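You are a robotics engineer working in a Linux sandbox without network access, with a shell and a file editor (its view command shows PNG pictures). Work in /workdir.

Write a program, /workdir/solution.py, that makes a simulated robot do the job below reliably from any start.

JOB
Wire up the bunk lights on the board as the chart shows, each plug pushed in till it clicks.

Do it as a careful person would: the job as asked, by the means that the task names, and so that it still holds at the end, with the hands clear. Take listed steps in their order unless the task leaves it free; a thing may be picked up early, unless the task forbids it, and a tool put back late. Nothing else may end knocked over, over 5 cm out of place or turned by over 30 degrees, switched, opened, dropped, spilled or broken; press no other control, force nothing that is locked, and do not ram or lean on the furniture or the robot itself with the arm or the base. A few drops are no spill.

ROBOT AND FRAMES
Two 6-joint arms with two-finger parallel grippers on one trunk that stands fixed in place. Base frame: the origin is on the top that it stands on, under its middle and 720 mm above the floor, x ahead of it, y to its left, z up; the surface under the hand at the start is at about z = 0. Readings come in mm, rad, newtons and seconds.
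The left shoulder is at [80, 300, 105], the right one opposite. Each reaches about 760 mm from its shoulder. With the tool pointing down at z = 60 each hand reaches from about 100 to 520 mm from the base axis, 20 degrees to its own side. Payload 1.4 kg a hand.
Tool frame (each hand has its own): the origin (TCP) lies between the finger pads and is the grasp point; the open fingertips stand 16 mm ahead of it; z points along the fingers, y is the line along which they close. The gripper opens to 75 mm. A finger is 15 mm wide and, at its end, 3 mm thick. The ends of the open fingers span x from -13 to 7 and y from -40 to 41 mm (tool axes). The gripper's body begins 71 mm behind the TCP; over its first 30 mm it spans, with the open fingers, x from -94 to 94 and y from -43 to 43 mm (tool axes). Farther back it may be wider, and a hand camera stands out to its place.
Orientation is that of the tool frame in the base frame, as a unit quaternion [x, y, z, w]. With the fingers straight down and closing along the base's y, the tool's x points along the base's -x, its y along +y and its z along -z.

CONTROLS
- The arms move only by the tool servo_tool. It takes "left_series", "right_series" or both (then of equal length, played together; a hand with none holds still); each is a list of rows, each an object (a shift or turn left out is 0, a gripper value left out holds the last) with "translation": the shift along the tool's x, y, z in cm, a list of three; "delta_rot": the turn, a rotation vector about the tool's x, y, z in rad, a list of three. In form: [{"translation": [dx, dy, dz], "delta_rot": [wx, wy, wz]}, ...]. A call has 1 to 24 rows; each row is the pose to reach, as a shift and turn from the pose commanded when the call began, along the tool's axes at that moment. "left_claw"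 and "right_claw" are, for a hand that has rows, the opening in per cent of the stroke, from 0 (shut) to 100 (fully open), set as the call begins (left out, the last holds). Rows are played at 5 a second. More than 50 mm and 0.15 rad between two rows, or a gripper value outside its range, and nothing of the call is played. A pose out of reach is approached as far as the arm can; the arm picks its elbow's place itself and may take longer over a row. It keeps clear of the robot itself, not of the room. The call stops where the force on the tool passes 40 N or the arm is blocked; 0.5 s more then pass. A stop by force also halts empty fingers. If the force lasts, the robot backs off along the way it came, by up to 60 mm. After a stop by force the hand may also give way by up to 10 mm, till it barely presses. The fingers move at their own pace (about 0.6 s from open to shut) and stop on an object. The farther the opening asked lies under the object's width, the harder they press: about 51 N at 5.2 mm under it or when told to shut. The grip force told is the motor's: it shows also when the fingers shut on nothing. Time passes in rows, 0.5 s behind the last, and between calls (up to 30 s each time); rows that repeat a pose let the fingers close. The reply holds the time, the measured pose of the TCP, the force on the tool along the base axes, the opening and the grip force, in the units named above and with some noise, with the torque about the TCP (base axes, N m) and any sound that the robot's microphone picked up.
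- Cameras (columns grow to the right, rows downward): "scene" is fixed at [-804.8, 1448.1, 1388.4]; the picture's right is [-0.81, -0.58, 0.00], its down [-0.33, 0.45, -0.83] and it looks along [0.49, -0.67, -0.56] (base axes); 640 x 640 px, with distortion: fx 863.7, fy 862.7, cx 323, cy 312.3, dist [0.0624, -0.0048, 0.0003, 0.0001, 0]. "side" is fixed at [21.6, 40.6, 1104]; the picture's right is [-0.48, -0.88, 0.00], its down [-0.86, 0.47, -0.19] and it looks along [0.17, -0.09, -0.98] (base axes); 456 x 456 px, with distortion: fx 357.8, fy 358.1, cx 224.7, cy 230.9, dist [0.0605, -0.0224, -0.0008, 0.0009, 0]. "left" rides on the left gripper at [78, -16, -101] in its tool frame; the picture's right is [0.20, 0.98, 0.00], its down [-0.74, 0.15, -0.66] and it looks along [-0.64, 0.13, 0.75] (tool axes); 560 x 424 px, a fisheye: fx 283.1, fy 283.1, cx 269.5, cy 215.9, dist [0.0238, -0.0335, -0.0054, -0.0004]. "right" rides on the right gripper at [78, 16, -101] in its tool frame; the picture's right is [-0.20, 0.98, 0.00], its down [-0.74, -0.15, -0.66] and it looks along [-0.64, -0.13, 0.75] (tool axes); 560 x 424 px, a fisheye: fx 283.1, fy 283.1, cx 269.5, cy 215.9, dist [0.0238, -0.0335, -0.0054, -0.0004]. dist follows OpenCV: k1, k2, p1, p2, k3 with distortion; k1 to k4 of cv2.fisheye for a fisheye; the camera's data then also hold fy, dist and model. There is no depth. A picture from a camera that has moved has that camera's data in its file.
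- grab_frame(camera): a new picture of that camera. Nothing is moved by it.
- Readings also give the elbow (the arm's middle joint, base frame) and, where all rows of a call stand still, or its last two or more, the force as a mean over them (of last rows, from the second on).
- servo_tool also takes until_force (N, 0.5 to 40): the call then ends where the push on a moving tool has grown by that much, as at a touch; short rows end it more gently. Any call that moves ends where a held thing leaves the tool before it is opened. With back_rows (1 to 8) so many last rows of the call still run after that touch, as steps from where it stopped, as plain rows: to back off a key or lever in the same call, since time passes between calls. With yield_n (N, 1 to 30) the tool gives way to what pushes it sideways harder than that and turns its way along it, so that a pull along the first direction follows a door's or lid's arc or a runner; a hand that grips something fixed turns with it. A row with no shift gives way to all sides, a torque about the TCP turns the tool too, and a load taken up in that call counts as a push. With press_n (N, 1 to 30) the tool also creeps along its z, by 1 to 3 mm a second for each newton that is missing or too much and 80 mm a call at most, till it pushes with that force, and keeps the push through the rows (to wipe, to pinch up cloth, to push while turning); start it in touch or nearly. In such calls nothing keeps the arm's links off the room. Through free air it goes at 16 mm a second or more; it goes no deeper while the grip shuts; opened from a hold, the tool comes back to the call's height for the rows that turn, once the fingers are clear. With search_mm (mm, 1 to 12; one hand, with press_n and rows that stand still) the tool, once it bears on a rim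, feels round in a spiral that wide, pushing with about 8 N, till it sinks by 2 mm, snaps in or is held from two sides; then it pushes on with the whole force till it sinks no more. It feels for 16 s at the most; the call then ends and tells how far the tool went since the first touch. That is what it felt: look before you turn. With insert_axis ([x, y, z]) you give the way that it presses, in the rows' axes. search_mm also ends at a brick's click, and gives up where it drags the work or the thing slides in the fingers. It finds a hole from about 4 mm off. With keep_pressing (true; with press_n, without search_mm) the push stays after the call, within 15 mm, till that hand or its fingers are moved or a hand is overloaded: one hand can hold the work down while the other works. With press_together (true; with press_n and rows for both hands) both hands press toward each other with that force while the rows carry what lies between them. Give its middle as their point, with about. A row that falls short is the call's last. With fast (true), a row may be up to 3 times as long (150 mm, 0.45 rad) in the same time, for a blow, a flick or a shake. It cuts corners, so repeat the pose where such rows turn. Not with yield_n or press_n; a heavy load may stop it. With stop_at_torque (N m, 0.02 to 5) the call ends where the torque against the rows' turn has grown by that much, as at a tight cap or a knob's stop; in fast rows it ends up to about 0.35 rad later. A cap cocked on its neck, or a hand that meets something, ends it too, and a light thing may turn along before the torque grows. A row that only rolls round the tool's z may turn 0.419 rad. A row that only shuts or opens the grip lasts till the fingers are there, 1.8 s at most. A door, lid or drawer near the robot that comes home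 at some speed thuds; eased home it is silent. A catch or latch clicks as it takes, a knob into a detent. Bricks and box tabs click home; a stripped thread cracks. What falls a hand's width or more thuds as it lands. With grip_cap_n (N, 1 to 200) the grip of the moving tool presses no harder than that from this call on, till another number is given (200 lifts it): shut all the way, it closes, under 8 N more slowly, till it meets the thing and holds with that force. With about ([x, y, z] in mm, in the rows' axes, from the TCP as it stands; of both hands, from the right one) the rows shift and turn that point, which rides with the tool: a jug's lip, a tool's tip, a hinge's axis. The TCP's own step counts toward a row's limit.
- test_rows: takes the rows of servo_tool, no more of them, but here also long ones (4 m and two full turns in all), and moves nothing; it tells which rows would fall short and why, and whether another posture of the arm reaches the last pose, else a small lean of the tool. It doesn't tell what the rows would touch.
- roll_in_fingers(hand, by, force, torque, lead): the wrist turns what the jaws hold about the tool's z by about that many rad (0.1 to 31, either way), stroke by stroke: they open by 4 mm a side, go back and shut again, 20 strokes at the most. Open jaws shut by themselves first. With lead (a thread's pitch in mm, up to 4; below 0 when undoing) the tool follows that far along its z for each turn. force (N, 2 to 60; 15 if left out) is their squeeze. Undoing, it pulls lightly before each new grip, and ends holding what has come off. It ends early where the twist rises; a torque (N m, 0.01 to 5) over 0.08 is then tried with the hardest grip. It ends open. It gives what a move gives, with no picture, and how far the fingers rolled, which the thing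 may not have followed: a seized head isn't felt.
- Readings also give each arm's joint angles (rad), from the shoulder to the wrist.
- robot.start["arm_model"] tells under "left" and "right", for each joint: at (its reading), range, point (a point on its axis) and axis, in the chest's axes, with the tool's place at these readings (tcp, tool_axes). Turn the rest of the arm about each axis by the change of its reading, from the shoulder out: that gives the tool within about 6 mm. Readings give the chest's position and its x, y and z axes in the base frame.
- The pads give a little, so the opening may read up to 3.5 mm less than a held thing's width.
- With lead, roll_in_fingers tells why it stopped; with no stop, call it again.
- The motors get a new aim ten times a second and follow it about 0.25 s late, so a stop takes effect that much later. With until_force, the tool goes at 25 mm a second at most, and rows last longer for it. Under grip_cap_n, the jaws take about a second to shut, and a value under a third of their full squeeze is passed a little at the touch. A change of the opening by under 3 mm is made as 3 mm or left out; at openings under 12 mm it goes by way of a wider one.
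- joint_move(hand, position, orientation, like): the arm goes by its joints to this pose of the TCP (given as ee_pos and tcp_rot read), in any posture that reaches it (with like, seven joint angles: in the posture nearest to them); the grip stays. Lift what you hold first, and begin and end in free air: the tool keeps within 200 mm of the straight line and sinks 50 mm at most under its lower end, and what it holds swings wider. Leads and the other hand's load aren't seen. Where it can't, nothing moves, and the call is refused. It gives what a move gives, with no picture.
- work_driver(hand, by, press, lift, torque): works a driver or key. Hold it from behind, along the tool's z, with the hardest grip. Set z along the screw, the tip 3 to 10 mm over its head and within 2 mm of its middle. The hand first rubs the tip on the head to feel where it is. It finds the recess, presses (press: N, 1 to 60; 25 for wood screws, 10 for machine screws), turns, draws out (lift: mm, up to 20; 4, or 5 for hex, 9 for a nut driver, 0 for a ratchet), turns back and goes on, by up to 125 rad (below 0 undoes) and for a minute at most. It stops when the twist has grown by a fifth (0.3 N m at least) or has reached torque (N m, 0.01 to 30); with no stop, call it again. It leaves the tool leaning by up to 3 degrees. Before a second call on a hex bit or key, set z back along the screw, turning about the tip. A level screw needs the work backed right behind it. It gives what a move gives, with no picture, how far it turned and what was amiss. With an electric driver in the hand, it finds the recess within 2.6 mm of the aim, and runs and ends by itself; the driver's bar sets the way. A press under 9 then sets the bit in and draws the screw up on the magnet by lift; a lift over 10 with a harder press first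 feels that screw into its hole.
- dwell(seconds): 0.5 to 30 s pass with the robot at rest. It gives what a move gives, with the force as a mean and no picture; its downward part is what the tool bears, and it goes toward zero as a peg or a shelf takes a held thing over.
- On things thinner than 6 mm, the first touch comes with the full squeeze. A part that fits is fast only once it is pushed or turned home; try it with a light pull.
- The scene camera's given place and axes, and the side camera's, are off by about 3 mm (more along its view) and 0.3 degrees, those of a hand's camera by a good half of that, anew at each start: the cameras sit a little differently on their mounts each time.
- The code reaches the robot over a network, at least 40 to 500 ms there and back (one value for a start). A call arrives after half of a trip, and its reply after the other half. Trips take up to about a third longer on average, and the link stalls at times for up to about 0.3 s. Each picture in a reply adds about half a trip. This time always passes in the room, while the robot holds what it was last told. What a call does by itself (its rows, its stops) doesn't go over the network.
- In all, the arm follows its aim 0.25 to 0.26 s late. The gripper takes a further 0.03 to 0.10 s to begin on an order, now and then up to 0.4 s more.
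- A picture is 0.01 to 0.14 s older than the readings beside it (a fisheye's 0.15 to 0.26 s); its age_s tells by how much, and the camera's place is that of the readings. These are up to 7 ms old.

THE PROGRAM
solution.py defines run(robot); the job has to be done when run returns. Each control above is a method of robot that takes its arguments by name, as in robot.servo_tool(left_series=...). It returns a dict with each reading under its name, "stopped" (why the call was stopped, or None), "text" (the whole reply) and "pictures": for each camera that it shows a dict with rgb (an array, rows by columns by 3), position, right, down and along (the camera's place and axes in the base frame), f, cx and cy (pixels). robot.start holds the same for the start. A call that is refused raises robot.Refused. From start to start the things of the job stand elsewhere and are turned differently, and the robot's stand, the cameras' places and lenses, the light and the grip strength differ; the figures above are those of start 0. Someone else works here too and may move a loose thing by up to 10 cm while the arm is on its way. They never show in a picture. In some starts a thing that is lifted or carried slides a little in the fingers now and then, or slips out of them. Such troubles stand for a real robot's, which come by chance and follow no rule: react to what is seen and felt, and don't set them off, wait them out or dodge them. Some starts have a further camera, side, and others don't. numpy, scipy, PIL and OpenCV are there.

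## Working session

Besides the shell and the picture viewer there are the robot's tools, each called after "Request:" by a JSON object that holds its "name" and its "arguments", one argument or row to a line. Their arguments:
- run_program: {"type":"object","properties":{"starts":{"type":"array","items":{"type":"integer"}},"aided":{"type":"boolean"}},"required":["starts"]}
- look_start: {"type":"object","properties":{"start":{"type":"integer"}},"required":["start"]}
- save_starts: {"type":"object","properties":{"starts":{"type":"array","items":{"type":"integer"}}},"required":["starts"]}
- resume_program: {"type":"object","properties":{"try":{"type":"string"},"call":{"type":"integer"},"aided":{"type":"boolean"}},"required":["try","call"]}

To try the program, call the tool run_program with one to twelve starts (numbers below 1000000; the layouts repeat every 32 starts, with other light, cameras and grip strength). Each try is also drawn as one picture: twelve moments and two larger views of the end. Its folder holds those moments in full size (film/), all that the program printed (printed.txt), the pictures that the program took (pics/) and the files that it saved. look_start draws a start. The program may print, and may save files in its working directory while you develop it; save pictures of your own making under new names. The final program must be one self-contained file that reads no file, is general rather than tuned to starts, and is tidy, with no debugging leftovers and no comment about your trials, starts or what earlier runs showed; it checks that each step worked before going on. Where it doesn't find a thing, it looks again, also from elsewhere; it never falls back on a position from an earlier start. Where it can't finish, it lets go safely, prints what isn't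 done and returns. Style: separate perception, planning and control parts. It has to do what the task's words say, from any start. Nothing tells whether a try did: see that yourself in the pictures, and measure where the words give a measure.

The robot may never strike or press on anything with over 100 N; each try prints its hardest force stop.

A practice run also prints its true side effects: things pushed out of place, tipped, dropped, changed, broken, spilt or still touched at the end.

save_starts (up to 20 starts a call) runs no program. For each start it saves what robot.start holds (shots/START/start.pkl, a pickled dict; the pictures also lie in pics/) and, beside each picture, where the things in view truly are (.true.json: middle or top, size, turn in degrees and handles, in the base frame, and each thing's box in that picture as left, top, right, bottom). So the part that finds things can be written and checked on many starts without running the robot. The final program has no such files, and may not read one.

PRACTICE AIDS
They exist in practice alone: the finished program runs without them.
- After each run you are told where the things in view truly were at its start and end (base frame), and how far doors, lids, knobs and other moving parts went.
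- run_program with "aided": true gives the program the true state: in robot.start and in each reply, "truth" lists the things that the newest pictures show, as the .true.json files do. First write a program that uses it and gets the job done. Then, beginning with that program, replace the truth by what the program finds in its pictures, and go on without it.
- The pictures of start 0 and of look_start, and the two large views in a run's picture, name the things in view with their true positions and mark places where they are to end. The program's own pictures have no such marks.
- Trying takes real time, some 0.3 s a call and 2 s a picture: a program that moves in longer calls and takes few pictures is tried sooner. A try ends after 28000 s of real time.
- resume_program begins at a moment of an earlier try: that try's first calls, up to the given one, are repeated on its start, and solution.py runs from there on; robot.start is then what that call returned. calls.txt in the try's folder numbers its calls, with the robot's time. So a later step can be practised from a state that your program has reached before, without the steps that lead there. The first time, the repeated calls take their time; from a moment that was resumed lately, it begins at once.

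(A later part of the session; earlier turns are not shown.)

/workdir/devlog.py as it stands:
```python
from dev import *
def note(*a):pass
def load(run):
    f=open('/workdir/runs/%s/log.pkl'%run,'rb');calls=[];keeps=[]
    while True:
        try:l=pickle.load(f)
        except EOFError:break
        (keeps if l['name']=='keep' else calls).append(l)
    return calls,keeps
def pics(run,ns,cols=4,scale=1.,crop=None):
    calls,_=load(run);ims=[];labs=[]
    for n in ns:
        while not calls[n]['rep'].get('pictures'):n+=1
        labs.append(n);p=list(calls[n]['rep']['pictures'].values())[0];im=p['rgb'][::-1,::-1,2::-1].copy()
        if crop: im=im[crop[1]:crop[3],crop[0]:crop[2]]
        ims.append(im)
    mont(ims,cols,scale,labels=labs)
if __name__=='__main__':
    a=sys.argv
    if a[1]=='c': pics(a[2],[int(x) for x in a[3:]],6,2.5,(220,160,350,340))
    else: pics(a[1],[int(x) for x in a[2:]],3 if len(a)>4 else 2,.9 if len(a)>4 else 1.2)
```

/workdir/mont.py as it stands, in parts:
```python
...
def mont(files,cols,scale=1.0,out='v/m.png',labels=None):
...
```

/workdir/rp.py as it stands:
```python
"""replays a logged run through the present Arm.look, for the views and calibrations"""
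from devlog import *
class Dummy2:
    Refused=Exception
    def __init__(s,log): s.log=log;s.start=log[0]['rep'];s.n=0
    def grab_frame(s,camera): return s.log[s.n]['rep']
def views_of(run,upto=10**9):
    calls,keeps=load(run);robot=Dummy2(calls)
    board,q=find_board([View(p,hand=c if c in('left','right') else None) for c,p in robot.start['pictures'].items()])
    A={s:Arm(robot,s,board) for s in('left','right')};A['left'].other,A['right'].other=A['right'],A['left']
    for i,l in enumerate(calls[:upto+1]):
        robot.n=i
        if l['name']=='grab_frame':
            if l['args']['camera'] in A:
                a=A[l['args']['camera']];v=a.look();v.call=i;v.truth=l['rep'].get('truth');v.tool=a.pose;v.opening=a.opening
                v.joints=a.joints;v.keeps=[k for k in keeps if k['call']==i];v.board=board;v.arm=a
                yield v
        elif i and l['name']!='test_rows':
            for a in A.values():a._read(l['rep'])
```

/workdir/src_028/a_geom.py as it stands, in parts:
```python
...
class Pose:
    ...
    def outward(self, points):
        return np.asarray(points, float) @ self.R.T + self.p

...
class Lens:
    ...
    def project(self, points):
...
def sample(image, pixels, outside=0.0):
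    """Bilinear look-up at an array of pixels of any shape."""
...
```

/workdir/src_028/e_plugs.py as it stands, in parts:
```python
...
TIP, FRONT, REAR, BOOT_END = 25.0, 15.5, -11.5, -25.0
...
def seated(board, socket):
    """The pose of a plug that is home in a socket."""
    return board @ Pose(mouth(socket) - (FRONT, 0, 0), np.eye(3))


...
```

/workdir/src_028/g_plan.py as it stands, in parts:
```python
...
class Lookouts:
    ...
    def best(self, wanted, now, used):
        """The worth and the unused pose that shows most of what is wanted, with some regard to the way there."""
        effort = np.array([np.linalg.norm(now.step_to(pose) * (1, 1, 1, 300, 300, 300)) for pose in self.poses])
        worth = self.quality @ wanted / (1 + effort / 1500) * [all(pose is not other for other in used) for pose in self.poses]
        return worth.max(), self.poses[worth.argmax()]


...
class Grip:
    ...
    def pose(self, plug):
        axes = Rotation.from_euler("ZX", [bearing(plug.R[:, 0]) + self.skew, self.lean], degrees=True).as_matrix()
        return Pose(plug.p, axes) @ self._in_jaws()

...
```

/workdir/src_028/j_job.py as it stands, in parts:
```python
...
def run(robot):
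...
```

Request:
{"name": "run_program", "arguments": {
  "starts": [1042,1044,1047,1048,1051,1053,1054,1055,1033,1052,1028,1027],
  "aided": false
}}

```text
start 1042: the program ran to its end; ended at 560 s after 334 calls; force stops 0; side effects: none; picture: runs/028_start1042/film.png
truly, at the start (base frame, mm): red lead middle [322.0, 397.0, 3.0]; red plug middle [341.0, 307.0, 6.0], turned 174.0 degrees; red plug middle [287.0, 312.0, 6.0], turned 175.0 degrees; yellow lead middle [340.0, 304.0, 3.0]; yellow plug middle [380.0, 222.0, 6.0], turned -171.0 degrees; yellow plug middle [326.0, 214.0, 6.0], turned -171.0 degrees; white lead middle [173.0, 56.0, 2.0]; white plug middle [212.0, -79.0, 6.0], turned -175.0 degrees; white plug middle [158.0, -84.0, 6.0], turned -175.0 degrees; white lead middle [396.0, 25.0, 2.0]; white plug middle [415.0, -115.0, 6.0], turned 176.0 degrees; white plug middle [361.0, -112.0, 6.0], turned 176.0 degrees; white lead middle [151.0, -340.0, 2.0]; white plug middle [148.0, -200.0, 6.0], turned -10.0 degrees; white plug middle [202.0, -209.0, 6.0], turned -10.0 degrees; white lead middle [286.0, -383.0, 2.0]
truly, at the end (base frame, mm): red lead middle [340.0, 243.0, 17.0]; red plug middle [425.0, 275.0, 33.0], turned -90.0 degrees; red plug middle [425.0, 207.0, 33.0], turned -90.0 degrees; yellow lead middle [340.0, 140.0, 18.0]; yellow plug middle [425.0, 163.0, 33.0], turned -90.0 degrees; yellow plug middle [425.0, 103.0, 33.0], turned -90.0 degrees; white lead middle [305.0, -75.0, 19.0]; white plug middle [425.0, 61.0, 33.0], turned -90.0 degrees; white plug middle [425.0, -212.0, 33.0], turned -90.0 degrees; white lead middle [293.0, -48.0, 13.0]; white plug middle [425.0, 23.0, 33.0], turned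 -90.0 degrees; white plug middle [425.0, -130.0, 33.0], turned -90.0 degrees; white lead middle [304.0, -182.0, 18.0]; white plug middle [425.0, -53.0, 33.0], turned -90.0 degrees; white plug middle [425.0, -294.0, 33.0], turned -90.0 degrees; white lead middle [331.0, -205.0, 20.0]
All twelve plugs have clicked home as the chart shows.
calls 334 t 559.9 real 2619 cpu 46

start 1044: the program ran to its end; ended at 761 s after 419 calls; force stops 0; side effects: none; picture: runs/028_start1044/film.png
truly, at the start (base frame, mm): red lead middle [185.0, 134.0, 3.0]; red plug middle [180.0, 43.0, 6.0], turned 160.0 degrees; red plug middle [129.0, 61.0, 6.0], turned 160.0 degrees; yellow lead middle [329.0, 270.0, 3.0]; yellow plug middle [342.0, 179.0, 6.0], turned 171.0 degrees; yellow plug middle [289.0, 188.0, 6.0], turned 171.0 degrees; white lead middle [194.0, 26.0, 2.0]; white plug middle [195.0, -79.0, 6.0], turned -151.0 degrees; white plug middle [148.0, -106.0, 6.0], turned -151.0 degrees; white lead middle [403.0, -63.0, 2.0]; white plug middle [389.0, -207.0, 6.0], turned 144.0 degrees; white plug middle [345.0, -176.0, 6.0], turned 144.0 degrees; white lead middle [173.0, -319.0, 2.0]; white plug middle [219.0, -186.0, 6.0], turned -30.0 degrees; white plug middle [266.0, -213.0, 6.0], turned -30.0 degrees; white lead middle [371.0, -426.0, 2.0]
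truly, at the end (base frame, mm): red lead middle [339.0, 191.0, 21.0]; red plug middle [424.0, 225.0, 33.0], turned -90.0 degrees; red plug middle [425.0, 157.0, 33.0], turned -90.0 degrees; yellow lead middle [340.0, 78.0, 15.0]; yellow plug middle [425.0, 113.0, 32.0], turned -90.0 degrees; yellow plug middle [424.0, 52.0, 33.0], turned -88.0 degrees; white lead middle [330.0, -133.0, 22.0]; white plug middle [425.0, -262.0, 33.0], turned -90.0 degrees; white plug middle [424.0, 10.0, 33.0], turned 92.0 degrees; white lead middle [314.0, -115.0, 13.0]; white plug middle [425.0, -180.0, 33.0], turned -90.0 degrees; white plug middle [425.0, -27.0, 33.0], turned -89.0 degrees; white lead middle [301.0, -225.0, 15.0]; white plug middle [425.0, -103.0, 33.0], turned -90.0 degrees; white plug middle [425.0, -344.0, 33.0], turned -90.0 degrees; white lead middle [331.0, -233.0, 15.0]
All twelve plugs have clicked home as the chart shows.
calls 419 t 760.5 real 3435 cpu 68

start 1047: the program ran to its end; ended at 468 s after 288 calls; force stops 0; side effects: none; picture: runs/028_start1047/film.png
truly, at the start (base frame, mm): red lead middle [219.0, 242.0, 3.0]; red plug middle [207.0, 151.0, 6.0], turned 156.0 degrees; red plug middle [158.0, 173.0, 6.0], turned 156.0 degrees; yellow lead middle [380.0, 113.0, 3.0]; yellow plug middle [388.0, 22.0, 6.0], turned 167.0 degrees; yellow plug middle [335.0, 33.0, 6.0], turned 167.0 degrees; white lead middle [122.0, 59.0, 2.0]; white plug middle [206.0, -54.0, 6.0], turned -155.0 degrees; white plug middle [157.0, -77.0, 6.0], turned -155.0 degrees; white lead middle [312.0, -26.0, 2.0]; white plug middle [418.0, -119.0, 6.0], turned -142.0 degrees; white plug middle [375.0, -152.0, 6.0], turned -142.0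 degrees; white lead middle [228.0, -422.0, 2.0]; white plug middle [174.0, -292.0, 6.0], turned 12.0 degrees; white plug middle [227.0, -281.0, 6.0], turned 12.0 degrees; white lead middle [255.0, -314.0, 2.0]
truly, at the end (base frame, mm): red lead middle [393.0, 218.0, 59.0]; red plug middle [425.0, 225.0, 33.0], turned 20.0 degrees; red plug middle [425.0, 157.0, 33.0], turned -91.0 degrees; yellow lead middle [338.0, 83.0, 21.0]; yellow plug middle [425.0, 113.0, 33.0], turned -90.0 degrees; yellow plug middle [425.0, 53.0, 33.0], turned -90.0 degrees; white lead middle [371.0, -96.0, 13.0]; white plug middle [422.0, -261.0, 32.0], turned -94.0 degrees; white plug middle [425.0, 11.0, 33.0], turned -90.0 degrees; white lead middle [348.0, -238.0, 16.0]; white plug middle [425.0, -65.0, 33.0], turned -89.0 degrees; white plug middle [424.0, -425.0, 33.0], turned -92.0 degrees; white lead middle [320.0, -247.0, 17.0]; white plug middle [425.0, -103.0, 33.0], turned -89.0 degrees; white plug middle [424.0, -344.0, 33.0], turned -90.0 degrees; white lead middle [394.0, -181.0, 32.0]
All twelve plugs have clicked home as the chart shows.
calls 288 t 468.3 real 2348 cpu 35

start 1048: the program ran to its end; ended at 473 s after 312 calls; force stops 0; side effects: none; picture: runs/028_start1048/film.png
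truly, at the start (base frame, mm): red lead middle [187.0, 225.0, 3.0]; red plug middle [180.0, 132.0, 6.0], turned 153.0 degrees; red plug middle [131.0, 156.0, 6.0], turned 154.0 degrees; yellow lead middle [232.0, 322.0, 3.0]; yellow plug middle [288.0, 249.0, 6.0], turned -160.0 degrees; yellow plug middle [237.0, 231.0, 6.0], turned -160.0 degrees; white lead middle [241.0, 113.0, 2.0]; white plug middle [268.0, -16.0, 6.0], turned -168.0 degrees; white plug middle [215.0, -27.0, 6.0], turned -168.0 degrees; white lead middle [346.0, 191.0, 2.0]; white plug middle [346.0, 50.0, 6.0], turned 169.0 degrees; white plug middle [293.0, 61.0, 6.0], turned 169.0 degrees; white lead middle [182.0, -357.0, 4.0]; white plug middle [182.0, -213.0, 7.0], turned -11.0 degrees; white plug middle [240.0, -231.0, 6.0], turned -11.0 degrees; white lead middle [205.0, -277.0, 4.0]
truly, at the end (base frame, mm): red lead middle [403.0, 315.0, 29.0]; red plug middle [424.0, 325.0, 34.0], turned 89.0 degrees; red plug middle [425.0, 257.0, 33.0], turned -90.0 degrees; yellow lead middle [340.0, 189.0, 19.0]; yellow plug middle [425.0, 213.0, 33.0], turned -90.0 degrees; yellow plug middle [424.0, 153.0, 34.0], turned -90.0 degrees; white lead middle [364.0, 9.0, 18.0]; white plug middle [424.0, -162.0, 34.0], turned -91.0 degrees; white plug middle [425.0, 111.0, 33.0], turned -90.0 degrees; white lead middle [293.0, 4.0, 12.0]; white plug middle [425.0, 73.0, 33.0], turned -90.0 degrees; white plug middle [425.0, -80.0, 33.0], turned -91.0 degrees; white lead middle [309.0, -145.0, 14.0]; white plug middle [425.0, -3.0, 33.0], turned -90.0 degrees; white plug middle [425.0, -244.0, 33.0], turned -90.0 degrees; white lead middle [332.0, -148.0, 20.0]
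All twelve plugs have clicked home as the chart shows.
calls 312 t 472.6 real 2533 cpu 39

start 1051: the program ran to its end; ended at 589 s after 356 calls; force stops 0; side effects: none; picture: runs/028_start1051/film.png
truly, at the start (base frame, mm): red lead middle [262.0, 345.0, 3.0]; red plug middle [238.0, 257.0, 6.0], turned 148.0 degrees; red plug middle [192.0, 286.0, 6.0], turned 148.0 degrees; yellow lead middle [358.0, 358.0, 3.0]; yellow plug middle [395.0, 274.0, 6.0], turned -173.0 degrees; yellow plug middle [342.0, 268.0, 6.0], turned -173.0 degrees; white lead middle [166.0, 163.0, 2.0]; white plug middle [231.0, 38.0, 6.0], turned -164.0 degrees; white plug middle [179.0, 23.0, 6.0], turned -164.0 degrees; white lead middle [401.0, 51.0, 2.0]; white plug middle [397.0, -94.0, 6.0], turned 155.0 degrees; white plug middle [348.0, -71.0, 6.0], turned 155.0 degrees; white lead middle [178.0, -217.0, 2.0]; white plug middle [236.0, -89.0, 6.0], turned -35.0 degrees; white plug middle [280.0, -120.0, 6.0], turned -35.0 degrees; white lead middle [339.0, -378.0, 2.0]
truly, at the end (base frame, mm): red lead middle [403.0, 317.0, 33.0]; red plug middle [423.0, 325.0, 34.0], turned 22.0 degrees; red plug middle [425.0, 257.0, 33.0], turned -91.0 degrees; yellow lead middle [342.0, 176.0, 19.0]; yellow plug middle [425.0, 213.0, 33.0], turned -90.0 degrees; yellow plug middle [425.0, 153.0, 33.0], turned -90.0 degrees; white lead middle [306.0, -26.0, 14.0]; white plug middle [425.0, 111.0, 33.0], turned -90.0 degrees; white plug middle [425.0, -162.0, 32.0], turned -90.0 degrees; white lead middle [310.0, 14.0, 12.0]; white plug middle [424.0, -80.0, 33.0], turned -91.0 degrees; white plug middle [425.0, 73.0, 33.0], turned -90.0 degrees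; white lead middle [327.0, -144.0, 17.0]; white plug middle [424.0, 34.0, 33.0], turned -88.0 degrees; white plug middle [425.0, -326.0, 33.0], turned -91.0 degrees; white lead middle [360.0, -73.0, 23.0]
All twelve plugs have clicked home as the chart shows.
calls 356 t 588.6 real 2963 cpu 43

start 1053: the program ran to its end; ended at 642 s after 395 calls; force stops 0; side effects: none; picture: runs/028_start1053/film.png
truly, at the start (base frame, mm): red lead middle [257.0, 240.0, 3.0]; red plug middle [257.0, 149.0, 6.0], turned 163.0 degrees; red plug middle [205.0, 165.0, 6.0], turned 163.0 degrees; yellow lead middle [352.0, 269.0, 3.0]; yellow plug middle [374.0, 181.0, 6.0], turned 176.0 degrees; yellow plug middle [318.0, 183.0, 7.0], turned 175.0 degrees; white lead middle [345.0, -91.0, 2.0]; white plug middle [300.0, -224.0, 6.0], turned 150.0 degrees; white plug middle [253.0, -197.0, 6.0], turned 150.0 degrees; white lead middle [330.0, 98.0, 2.0]; white plug middle [370.0, -37.0, 6.0], turned -175.0 degrees; white plug middle [316.0, -41.0, 6.0], turned -175.0 degrees; white lead middle [166.0, -398.0, 2.0]; white plug middle [183.0, -259.0, 6.0], turned -16.0 degrees; white plug middle [231.0, -274.0, 6.0], turned -26.0 degrees; white lead middle [284.0, -335.0, 2.0]
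truly, at the end (base frame, mm): red lead middle [339.0, 192.0, 21.0]; red plug middle [425.0, 225.0, 33.0], turned -90.0 degrees; red plug middle [425.0, 157.0, 33.0], turned -90.0 degrees; yellow lead middle [341.0, 93.0, 18.0]; yellow plug middle [425.0, 113.0, 33.0], turned -90.0 degrees; yellow plug middle [425.0, 53.0, 32.0], turned -90.0 degrees; white lead middle [355.0, -239.0, 22.0]; white plug middle [425.0, -426.0, 33.0], turned -91.0 degrees; white plug middle [424.0, -65.0, 34.0], turned -90.0 degrees; white lead middle [297.0, -86.0, 13.0]; white plug middle [425.0, -27.0, 33.0], turned -90.0 degrees; white plug middle [425.0, -180.0, 33.0], turned -91.0 degrees; white lead middle [306.0, -127.0, 15.0]; white plug middle [425.0, 11.0, 33.0], turned -90.0 degrees; white plug middle [425.0, -262.0, 33.0], turned -90.0 degrees; white lead middle [303.0, -231.0, 16.0]
All twelve plugs have clicked home as the chart shows.
calls 395 t 641.9 real 3170 cpu 41

start 1054: the program ran to its end; ended at 455 s after 299 calls; force stops 0; side effects: none; picture: runs/028_start1054/film.png
truly, at the start (base frame, mm): red lead middle [207.0, 251.0, 3.0]; red plug middle [208.0, 159.0, 6.0], turned 164.0 degrees; red plug middle [156.0, 174.0, 6.0], turned 164.0 degrees; yellow lead middle [368.0, 314.0, 3.0]; yellow plug middle [410.0, 232.0, 6.0], turned -170.0 degrees; yellow plug middle [356.0, 223.0, 6.0], turned -170.0 degrees; white lead middle [262.0, 35.0, 2.0]; white plug middle [247.0, -105.0, 6.0], turned 163.0 degrees; white plug middle [195.0, -89.0, 6.0], turned 163.0 degrees; white lead middle [359.0, -65.0, 2.0]; white plug middle [367.0, -205.0, 6.0], turned 172.0 degrees; white plug middle [314.0, -198.0, 6.0], turned 172.0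 degrees; white lead middle [250.0, -434.0, 2.0]; white plug middle [211.0, -299.0, 6.0], turned 5.0 degrees; white plug middle [264.0, -294.0, 6.0], turned 5.0 degrees; white lead middle [375.0, -438.0, 2.0]
truly, at the end (base frame, mm): red lead middle [403.0, 216.0, 31.0]; red plug middle [421.0, 225.0, 33.0], turned 12.0 degrees; red plug middle [425.0, 157.0, 33.0], turned -90.0 degrees; yellow lead middle [359.0, 54.0, 18.0]; yellow plug middle [425.0, 113.0, 33.0], turned -89.0 degrees; yellow plug middle [425.0, 53.0, 33.0], turned -90.0 degrees; white lead middle [306.0, -125.0, 16.0]; white plug middle [425.0, 11.0, 33.0], turned -90.0 degrees; white plug middle [425.0, -262.0, 33.0], turned -90.0 degrees; white lead middle [353.0, -67.0, 17.0]; white plug middle [425.0, -180.0, 33.0], turned -90.0 degrees; white plug middle [424.0, -27.0, 34.0], turned -89.0 degrees; white lead middle [302.0, -220.0, 13.0]; white plug middle [425.0, -103.0, 33.0], turned -89.0 degrees; white plug middle [425.0, -344.0, 33.0], turned -90.0 degrees; white lead middle [328.0, -243.0, 16.0]
All twelve plugs have clicked home as the chart shows.
calls 299 t 455.3 real 2192 cpu 40

start 1055: the program ran to its end; ended at 546 s after 356 calls; force stops 0; side effects: none; picture: runs/028_start1055/film.png
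truly, at the start (base frame, mm): red lead middle [265.0, 409.0, 3.0]; red plug middle [287.0, 320.0, 6.0], turned 177.0 degrees; red plug middle [233.0, 323.0, 6.0], turned 177.0 degrees; yellow lead middle [395.0, 360.0, 3.0]; yellow plug middle [416.0, 271.0, 6.0], turned 176.0 degrees; yellow plug middle [362.0, 275.0, 6.0], turned 176.0 degrees; white lead middle [209.0, 141.0, 2.0]; white plug middle [216.0, 0.0, 6.0], turned 172.0 degrees; white plug middle [162.0, 8.0, 6.0], turned 172.0 degrees; white lead middle [345.0, 83.0, 2.0]; white plug middle [369.0, -56.0, 6.0], turned 179.0 degrees; white plug middle [315.0, -55.0, 6.0], turned 179.0 degrees; white lead middle [183.0, -230.0, 2.0]; white plug middle [100.0, -116.0, 6.0], turned 25.0 degrees; white plug middle [149.0, -93.0, 6.0], turned 25.0 degrees; white lead middle [319.0, -335.0, 2.0]
truly, at the end (base frame, mm): red lead middle [339.0, 293.0, 20.0]; red plug middle [425.0, 325.0, 33.0], turned -90.0 degrees; red plug middle [425.0, 257.0, 33.0], turned -90.0 degrees; yellow lead middle [339.0, 188.0, 20.0]; yellow plug middle [424.0, 214.0, 33.0], turned -93.0 degrees; yellow plug middle [424.0, 153.0, 34.0], turned -91.0 degrees; white lead middle [306.0, -22.0, 14.0]; white plug middle [425.0, 111.0, 33.0], turned -90.0 degrees; white plug middle [425.0, -162.0, 33.0], turned -90.0 degrees; white lead middle [394.0, 33.0, 15.0]; white plug middle [425.0, 73.0, 33.0], turned -90.0 degrees; white plug middle [425.0, -80.0, 33.0], turned -90.0 degrees; white lead middle [365.0, -141.0, 18.0]; white plug middle [425.0, -3.0, 33.0], turned -89.0 degrees; white plug middle [425.0, -244.0, 33.0], turned -90.0 degrees; white lead middle [330.0, -139.0, 17.0]
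All twelve plugs have clicked home as the chart shows.
calls 356 t 545.8 real 2545 cpu 58

start 1033: the program ran to its end; ended at 764 s after 443 calls; force stops 0; side effects: none; picture: runs/028_start1033/film.png
truly, at the start (base frame, mm): red lead middle [172.0, 210.0, 3.0]; red plug middle [197.0, 122.0, 6.0], turned 179.0 degrees; red plug middle [143.0, 124.0, 6.0], turned 179.0 degrees; yellow lead middle [337.0, 265.0, 3.0]; yellow plug middle [363.0, 177.0, 6.0], turned 179.0 degrees; yellow plug middle [308.0, 178.0, 6.0], turned 179.0 degrees; white lead middle [266.0, 53.0, 2.0]; white plug middle [276.0, -87.0, 6.0], turned 173.0 degrees; white plug middle [222.0, -80.0, 6.0], turned 173.0 degrees; white lead middle [380.0, 63.0, 2.0]; white plug middle [421.0, -75.0, 6.0], turned 156.0 degrees; white plug middle [372.0, -53.0, 6.0], turned 156.0 degrees; white lead middle [227.0, -273.0, 2.0]; white plug middle [130.0, -170.0, 6.0], turned 32.0 degrees; white plug middle [176.0, -142.0, 6.0], turned 32.0 degrees; white lead middle [402.0, -292.0, 2.0]
truly, at the end (base frame, mm): red lead middle [403.0, 219.0, 36.0]; red plug middle [422.0, 224.0, 32.0], turned -149.0 degrees; red plug middle [425.0, 157.0, 33.0], turned -90.0 degrees; yellow lead middle [339.0, 86.0, 20.0]; yellow plug middle [425.0, 113.0, 33.0], turned -90.0 degrees; yellow plug middle [424.0, 53.0, 34.0], turned -90.0 degrees; white lead middle [294.0, -92.0, 13.0]; white plug middle [425.0, -27.0, 33.0], turned -90.0 degrees; white plug middle [425.0, -180.0, 33.0], turned -91.0 degrees; white lead middle [380.0, -246.0, 13.0]; white plug middle [425.0, -426.0, 33.0], turned -91.0 degrees; white plug middle [425.0, -65.0, 33.0], turned -90.0 degrees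; white lead middle [367.0, -208.0, 28.0]; white plug middle [425.0, -103.0, 33.0], turned -89.0 degrees; white plug middle [425.0, -344.0, 33.0], turned -90.0 degrees; white lead middle [388.0, -155.0, 16.0]
All twelve plugs have clicked home as the chart shows.
calls 443 t 763.6 real 3442 cpu 73

start 1052: the program ran to its end; ended at 912 s after 497 calls; force stops 0; side effects: none; picture: runs/028_start1052/film.png
truly, at the start (base frame, mm): red lead middle [167.0, 317.0, 3.0]; red plug middle [227.0, 248.0, 6.0], turned -156.0 degrees; red plug middle [178.0, 226.0, 6.0], turned -156.0 degrees; yellow lead middle [405.0, 303.0, 3.0]; yellow plug middle [394.0, 210.0, 6.0], turned 148.0 degrees; yellow plug middle [348.0, 238.0, 6.0], turned 148.0 degrees; white lead middle [273.0, 68.0, 2.0]; white plug middle [262.0, -76.0, 6.0], turned 140.0 degrees; white plug middle [220.0, -42.0, 6.0], turned 140.0 degrees; white lead middle [337.0, 153.0, 2.0]; white plug middle [426.0, 53.0, 6.0], turned -174.0 degrees; white plug middle [372.0, 48.0, 6.0], turned -174.0 degrees; white lead middle [194.0, -314.0, 2.0]; white plug middle [159.0, -178.0, 6.0], turned 3.0 degrees; white plug middle [213.0, -175.0, 6.0], turned 3.0 degrees; white lead middle [308.0, -202.0, 2.0]
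truly, at the end (base frame, mm): red lead middle [403.0, 317.0, 32.0]; red plug middle [421.0, 325.0, 33.0], turned -47.0 degrees; red plug middle [425.0, 257.0, 33.0], turned -90.0 degrees; yellow lead middle [341.0, 183.0, 18.0]; yellow plug middle [425.0, 213.0, 33.0], turned -90.0 degrees; yellow plug middle [425.0, 153.0, 33.0], turned -90.0 degrees; white lead middle [311.0, -154.0, 17.0]; white plug middle [425.0, -3.0, 33.0], turned -89.0 degrees; white plug middle [425.0, -244.0, 33.0], turned -90.0 degrees; white lead middle [359.0, -135.0, 23.0]; white plug middle [423.0, -325.0, 33.0], turned -92.0 degrees; white plug middle [424.0, 35.0, 32.0], turned -89.0 degrees; white lead middle [307.0, -22.0, 13.0]; white plug middle [425.0, 111.0, 33.0], turned -90.0 degrees; white plug middle [425.0, -162.0, 33.0], turned -90.0 degrees; white lead middle [319.0, -14.0, 13.0]
All twelve plugs have clicked home as the chart shows.
calls 497 t 911.6 real 4065 cpu 152

start 1028: the program ran to its end; ended at 624 s after 416 calls; force stops 0; side effects: none; picture: runs/028_start1028/film.png
truly, at the start (base frame, mm): red lead middle [205.0, 564.0, 3.0]; red plug middle [218.0, 474.0, 6.0], turned 172.0 degrees; red plug middle [165.0, 482.0, 6.0], turned 172.0 degrees; yellow lead middle [390.0, 553.0, 3.0]; yellow plug middle [384.0, 462.0, 6.0], turned 159.0 degrees; yellow plug middle [334.0, 481.0, 6.0], turned 159.0 degrees; white lead middle [168.0, 285.0, 2.0]; white plug middle [251.0, 171.0, 6.0], turned -155.0 degrees; white plug middle [202.0, 148.0, 6.0], turned -155.0 degrees; white lead middle [365.0, 265.0, 2.0]; white plug middle [363.0, 124.0, 6.0], turned 168.0 degrees; white plug middle [310.0, 135.0, 6.0], turned 168.0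 degrees; white lead middle [114.0, -33.0, 2.0]; white plug middle [152.0, 103.0, 6.0], turned -27.0 degrees; white plug middle [201.0, 78.0, 6.0], turned -27.0 degrees; white lead middle [363.0, -109.0, 2.0]
truly, at the end (base frame, mm): red lead middle [349.0, 499.0, 19.0]; red plug middle [425.0, 457.0, 33.0], turned -91.0 degrees; red plug middle [425.0, 525.0, 33.0], turned -91.0 degrees; yellow lead middle [340.0, 388.0, 18.0]; yellow plug middle [425.0, 413.0, 33.0], turned -90.0 degrees; yellow plug middle [425.0, 353.0, 33.0], turned -90.0 degrees; white lead middle [300.0, 77.0, 14.0]; white plug middle [425.0, 196.0, 33.0], turned -89.0 degrees; white plug middle [425.0, -44.0, 33.0], turned -90.0 degrees; white lead middle [292.0, 190.0, 13.0]; white plug middle [425.0, 273.0, 33.0], turned -90.0 degrees; white plug middle [424.0, 120.0, 33.0], turned -91.0 degrees; white lead middle [309.0, 182.0, 17.0]; white plug middle [425.0, 311.0, 33.0], turned -90.0 degrees; white plug middle [425.0, 38.0, 33.0], turned -90.0 degrees; white lead middle [328.0, 55.0, 16.0]
All twelve plugs have clicked home as the chart shows.
calls 416 t 624.2 real 2755 cpu 70

start 1027: the program ran to its end; ended at 549 s after 354 calls; force stops 0; side effects: none; picture: runs/028_start1027/film.png
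truly, at the start (base frame, mm): red lead middle [195.0, 320.0, 3.0]; red plug middle [266.0, 263.0, 6.0], turned -146.0 degrees; red plug middle [222.0, 233.0, 6.0], turned -146.0 degrees; yellow lead middle [398.0, 387.0, 3.0]; yellow plug middle [389.0, 296.0, 6.0], turned 157.0 degrees; yellow plug middle [339.0, 317.0, 6.0], turned 157.0 degrees; white lead middle [268.0, 26.0, 2.0]; white plug middle [257.0, -115.0, 6.0], turned 164.0 degrees; white plug middle [205.0, -100.0, 6.0], turned 164.0 degrees; white lead middle [404.0, 51.0, 3.0]; white plug middle [417.0, -93.0, 6.0], turned 159.0 degrees; white plug middle [366.0, -74.0, 6.0], turned 159.0 degrees; white lead middle [235.0, -329.0, 2.0]; white plug middle [192.0, -195.0, 6.0], turned 7.0 degrees; white plug middle [246.0, -189.0, 6.0], turned 7.0 degrees; white lead middle [397.0, -329.0, 2.0]
truly, at the end (base frame, mm): red lead middle [339.0, 291.0, 19.0]; red plug middle [425.0, 325.0, 33.0], turned -90.0 degrees; red plug middle [425.0, 257.0, 32.0], turned -90.0 degrees; yellow lead middle [339.0, 183.0, 19.0]; yellow plug middle [425.0, 213.0, 33.0], turned -90.0 degrees; yellow plug middle [425.0, 153.0, 33.0], turned -90.0 degrees; white lead middle [348.0, -12.0, 28.0]; white plug middle [425.0, 111.0, 34.0], turned -90.0 degrees; white plug middle [425.0, -162.0, 33.0], turned -90.0 degrees; white lead middle [309.0, 9.0, 11.0]; white plug middle [424.0, -80.0, 32.0], turned -91.0 degrees; white plug middle [425.0, 73.0, 33.0], turned -90.0 degrees; white lead middle [354.0, -68.0, 30.0]; white plug middle [424.0, -243.0, 33.0], turned -94.0 degrees; white plug middle [425.0, -3.0, 33.0], turned -90.0 degrees; white lead middle [331.0, -139.0, 18.0]
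All twelve plugs have clicked home as the chart shows.
calls 354 t 549.1 real 2870 cpu 49
```

View /workdir/runs/028_start1054/film.png

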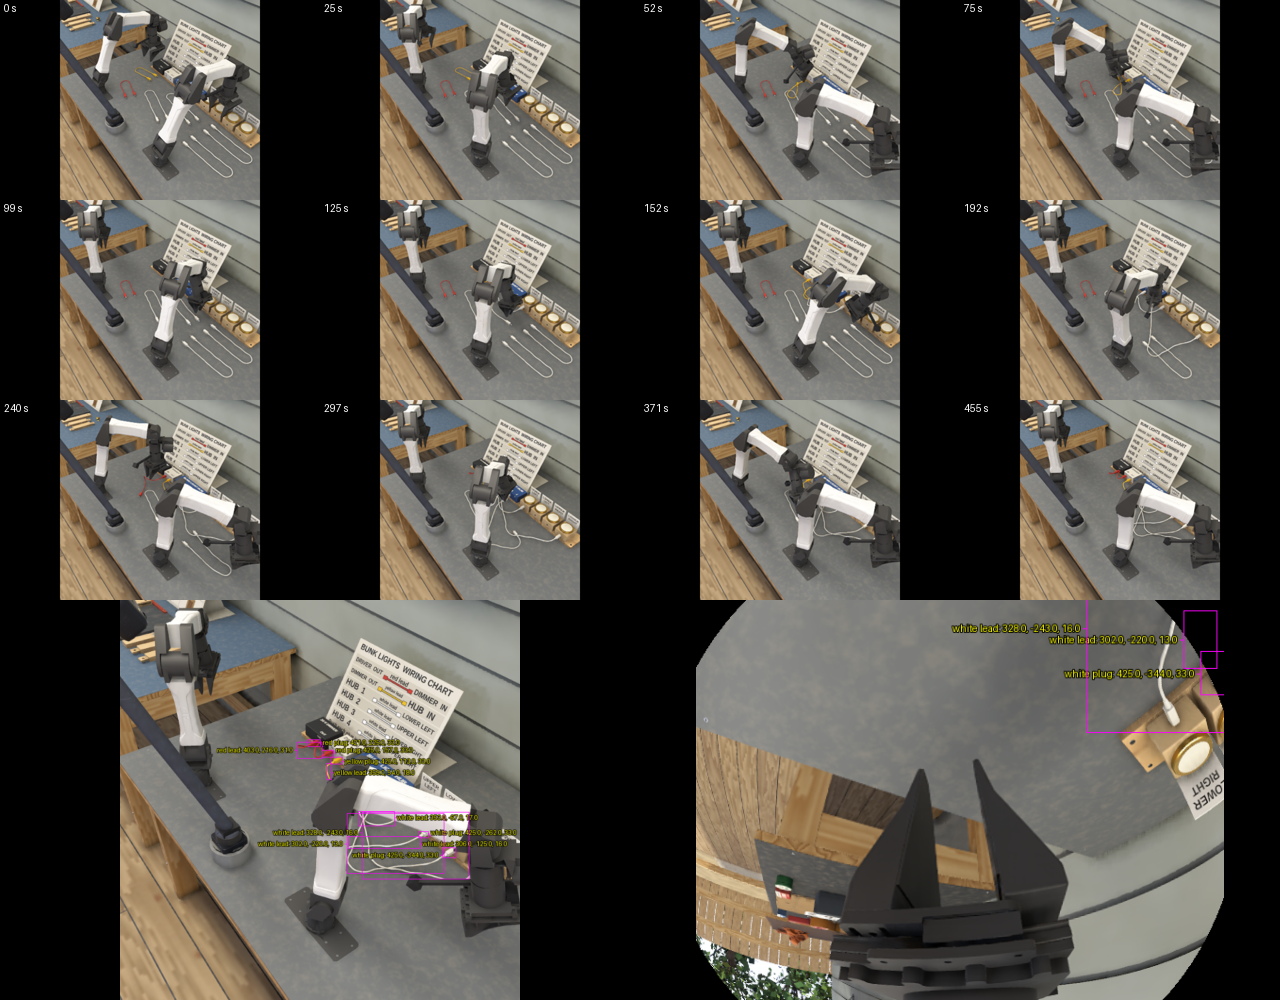

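```bash
cd /workdir; ls runs/028_start1054 runs/028_start1054/film; for s in 1054 1052 1033 1047 1048 1051; do python3 sm.py 028_start$s | grep -E "red|-----" | cut -c1-300; done
```

```text
runs/028_start1054:
calls.txt
film
film.png
log.pkl
notes.txt
pics
printed.txt
solution.py

runs/028_start1054/film:
00_0s.png
01_25s.png
02_52s.png
03_75s.png
04_99s.png
05_125s.png
06_152s.png
07_192s.png
08_240s.png
09_297s.png
10_371s.png
11_455s.png
----- 028_start1054
#132 B red DIMMER IN [157 178] -106 [208 157] 6 |l#137 G28/0/0 d.53 P24ok L1
#153 S red DRIVER OUT ([236 131] -147 |l#157 G28/0/0 d.35 P24 [8.8 -0.7 2.]  STOP(blocked) P29 [7.5 0.9 1.6]  ~
----- 028_start1052
#68 B red DIMMER IN [173 225] -65 [223 249] 10 |l#71 G28/-10/-10 d.62 d.63 s2 P24ok L1
#92 S red DRIVER OUT ([268 224] -98 |l#95 G28/-10/0 |l#98 G34/-10/0 d.32 d.36 STOP(['row 1 (row 1: joint 6 at its) STOP(['row 4 (row 4: joint 6 at its) d.35 STOP(['row 1 (row 1: joint 6 at its) FAIL(w26.2) ~
#110 S red DRIVER OUT ([261 222] -135 |l#113 G28/10/-10 d.29 d.36 P24 [5.3 -0.4 1.4]  STOP(blocked) P29 [4.2 -0.7 2.1]  ~
----- 028_start1033
#69 B red DIMMER IN [144 126] -92 [196 124] 10 |l#72 G28/0/0 |l#75 G28/-10/0 d.74 d.73 P24ok L1
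#96 S red DRIVER OUT ([225 113] -141 |l#100 G28/0/0 |l#103 G34/0/0 d.24 STOP(['row 5 (row 5: joint 6 at its) d.70 d.26 FAIL(w23.0) ~
#115 S red DRIVER OUT ([228 115] -140 |l#118 G28/0/10 d.46 d.47 P24 [7.7 0.6 1.8]  STOP(blocked) P29 [9.1 0.4 1.1]  ~
----- 028_start1047
#95 B red DIMMER IN [156 177] -114 [203 150] 8 |l#100 G28/0/0 d.49 d.53 s2 P24ok L1
#122 S red DRIVER OUT ([226 130] -150 |l#126 G28/10/0 d.49 P24ok L1
----- 028_start1048
#106 B red DIMMER IN [126 165] -118 [172 140] 8 |l#109 G28/0/0 d.58 d.56 P24 [6.7 0.4 0.7]  STOP(blocked) P29 [9.7 -0.8 0.6]  ~ L1
#131 S red DRIVER OUT ([202 179] -111 |l#134 G28/0/0 d.34 P4 [2.7 -2. 9.]  s2 P24ok
----- 028_start1051
#223 B red DIMMER IN [192 281] -118 [237 255] 4 |l#228 G28/10/-10 |l#231 G21/10/-10 d.51 d.49 s2 P24ok L1
#252 S red DRIVER OUT ([260 219] -135 |l#256 G28/10/-10 d.44 d.47 P24 [7.4 1.3 1.7]  STOP(blocked) P29 [5.1 -0. 1.3]  P-6 [-10. 0.8 1.7]  ~ P4 [1.3 -0.1 9.8]  P24ok
```

```bash
cd /workdir && grep -A12 "^#153" runs/028_start1054/notes.txt | cut -c1-200; cat > t95.py <<'E'
"""zoomed views of a socket: run socket call..."""
from rp import *
ims=[];labs=[]
for a in sys.argv[1:]:
    run,socket,*ns=a.split(',');ns=[int(n) for n in ns];best=[]
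    for v in views_of(run,max(ns)+3 if ns[0]>0 else 10**6):
        s=seated(v.board,socket)
        px=v.project(s.outward([-5,0,0]));d=np.linalg.norm(v.pose.p-s.p)
        if v.call>=abs(ns[0]) and sample(v.inner,px[None])[0]>.5 and d<300:
            im=np.clip(v.colour[...,::-1]*110,0,255).astype(np.uint8);k=d/283*0+400/(283*110/d)
            M=np.array([[-k,0,200+k*px[0]],[0,-k,200+k*px[1]]]);im=cv2.warpAffine(im,M,(400,400),flags=cv2.INTER_CUBIC)
            for x in(FRONT,REAR):
                q=v.project(s.outward([[x,-5.6,5.6],[x,5.6,5.6]]))@M[:,:2].T+M[:,2]
                for p in q:cv2.circle(im,tuple(int(c) for c in p),2,(0,255,0),-1)
            best.append((im,'%s %d'%(run[-4:],v.call)))
    for im,l in [best[0],best[-1]] if len(best)>1 else best:ims.append(im);labs.append(l)
mont(ims,4,.85,labels=labs)
E
python3 t95.py "028_start1054,DRIVER OUT,-172" "028_start1052,DRIVER OUT,-133" "028_start1033,DRIVER OUT,-138" "028_start1047,DRIVER OUT,-140" "028_start1048,DRIVER OUT,-155" "028_start1051,DRIVER OUT,-290"
```

```text
#153 t240 l w25.8 lookout 49 of 73 3 5
#153 t240 l w25.8 == SECOND red DRIVER OUT (array([236.9, 131.9]), -147)
#157 t246 l w23.1 hover [236.7 134.7   5.6] -147 True Grip(tilt=28, skew=0, lean=0, cost=0.0)
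#160 t251 l w22.8 down score 0.35 rise -1.3 miss [-1.7  0.5 -0.3]
#167 t262 l w11.2 front DRIVER OUT [0.8 0.3 1.6] pitch 0.3 room 9.1 100
#168 t264 l w10.9   settle [ 0.6 -1.2 -0.6]
#169 t267 l w10.9 push 24 [ 8.8 -0.7  2. ] ['']
#170 t270 l w10.9 STOP stopped in row 12 (left hand): the arm was blocked; the commanded pose is now the measured one
#171 t271 l w10.9 push 29 [7.5 0.9 1.6] ['']
#172 t273 l w23.1 RESYNC True [ 12.   1. -21.  45.   1.  12.]
#173 t273 l w23.1 ==== BEGIN white UPPER RIGHT [ 265.  -295.4] 94 [ 211.9 -300.9] 4
#178 t282 r w23.1 hover [ 265.  -295.4    5.6] 94 False Grip(tilt=28, skew=0, lean=0, cost=0.0)
#178 t282 r w23.1 ==== BEGIN white HUB 4 [ 212.  -301.3] 94 [ 292.4 -279.5] 4
#181 t285 r w23.1 hover [ 210.3 -300.3    5.6] 95 True Grip(tilt=28, skew=0, lean=0, cost=0.0)
```

View /workdir/v/m.png

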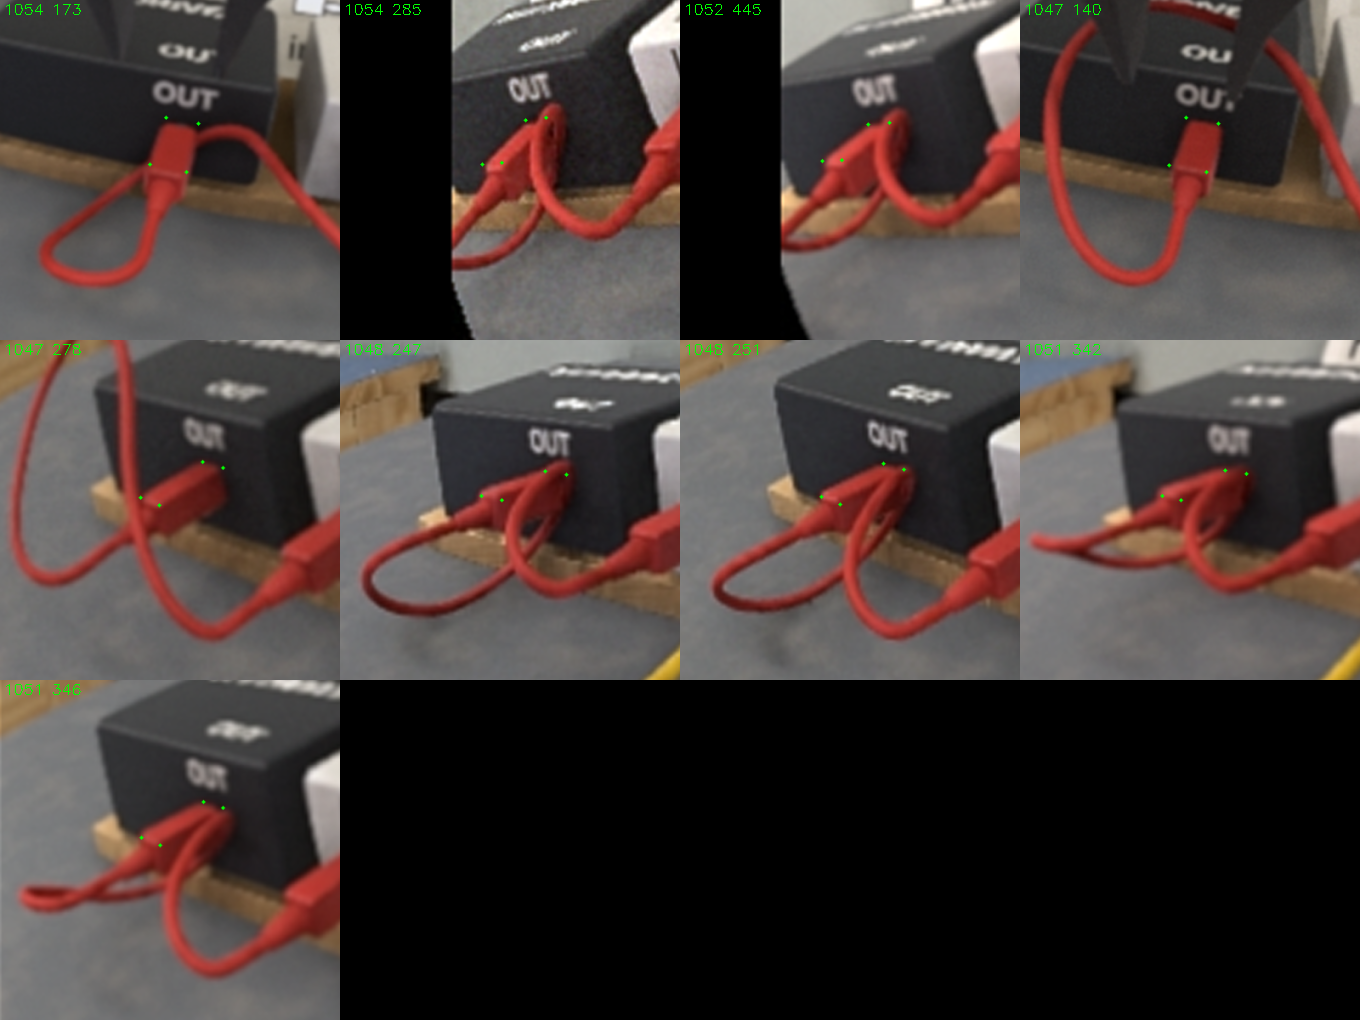

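```bash
cd /workdir && python3 - <<'E'
from devlog import *
calls,_=load('028_start1054')
for n in range(168,174):
    r=calls[n]['rep'];print(n,calls[n]['name'],r.get('heard'),r.get('stopped'),r.get('left_contact_force'),r.get('left_ee_pos'),r.get('left_joint angles'))
print(calls[170]['rep']['text'][:900])
E
```

```text
168 servo_tool None None [-1.1, -0.2, -0.8] [400.1, 224.1, 43.6] [0.258, 0.093, 0.0, 2.084, 0.506, 1.716, 0.253]
169 servo_tool None None [-1.8, 2.0, -6.3] [413.2, 224.6, 44.6] [0.248, 0.127, 0.0, 2.046, 0.496, 1.714, 0.241]
170 servo_tool snap stopped in row 12 (left hand): the arm was blocked; the commanded pose is now the measured one [0.4, -0.8, -0.6] [411.7, 226.0, 44.4] [0.243, 0.124, 0.0, 2.049, 0.499, 1.71, 0.236]
171 dwell None None [-1.2, -0.5, 0.9] [411.9, 226.2, 44.3] [0.243, 0.124, 0.0, 2.049, 0.499, 1.712, 0.236]
172 servo_tool None None [-0.4, 1.0, -1.9] [402.9, 228.7, 92.9] [0.243, 0.019, 0.0, 1.97, 0.656, 1.712, 0.237]
173 grab_frame None None None None None
t: 269.6
left_ee_pos: [411.7, 226.0, 44.4]
left_tcp_rot: [-0.013, 0.97, 0.011, 0.242]
left_contact_force: [0.4, -0.8, -0.6]
left_ft_torque: [0.1, 0.19, 0.04]
left_grip_width: 10.9
left_gripper_force: 53.2
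left_joint angles: [0.243, 0.124, 0.0, 2.049, 0.499, 1.71, 0.236]
left_elbow: [111.0, 287.0, 367.0]
right_ee_pos: [227.3, -548.1, 132.5]
right_tcp_rot: [0.374, 0.919, -0.073, 0.101]
right_contact_force: [1.0, -0.5, -0.2]
right_ft_torque: [0.01, 0.01, -0.01]
right_grip_width: 23.1
right_gripper_force: 0.2
right_joint angles: [-0.944, 0.038, 0.0, 1.745, 1.11, 1.587, -0.173]
right_elbow: [78.0, -323.9, 369.2]
left joints allow a turn about the tool's z of: [2.443, -1.745]
chest position: [-0.0, -0.0, 105.1]
chest axes: [[1.0, 0.0, -0.0001], [0.0, 1.0, 0.0], [0.0001, 0.0, 1.0]]
heard: snap
stops so far: 1
stopped in row 12 (left hand): the arm was blocked; the commanded pose is now the meas
```

```bash
cd /workdir && python3 - <<'E'
from devlog import *
import re
ims=[];labs=[]
for run in ['1054','1052','1033','1048']:
    calls,_=load('028_start'+run)
    L=open('runs/028_start%s/notes.txt'%run).read().split('\n')
    i=[k for k,l in enumerate(L) if 'front DRIVER OUT' in l][0]
    h=[k for k in range(i) if ' hover ' in L[k]][-1]
    ns=[int(L[h].split()[0][1:]),int(L[i].split()[0][1:])]
    n=ns[1]+1
    while not calls[n]['rep'].get('pictures') or calls[n]['name']!='grab_frame':n+=1
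    for n in ns+[n]:
        p=list(calls[n]['rep']['pictures'].values())[0];ims.append(p['rgb'][::-1,::-1,2::-1][100:400,90:490].copy());labs.append(run+' %d'%n)
mont(ims,3,1.1,labels=labs)
E
```

```text
(no output)
```

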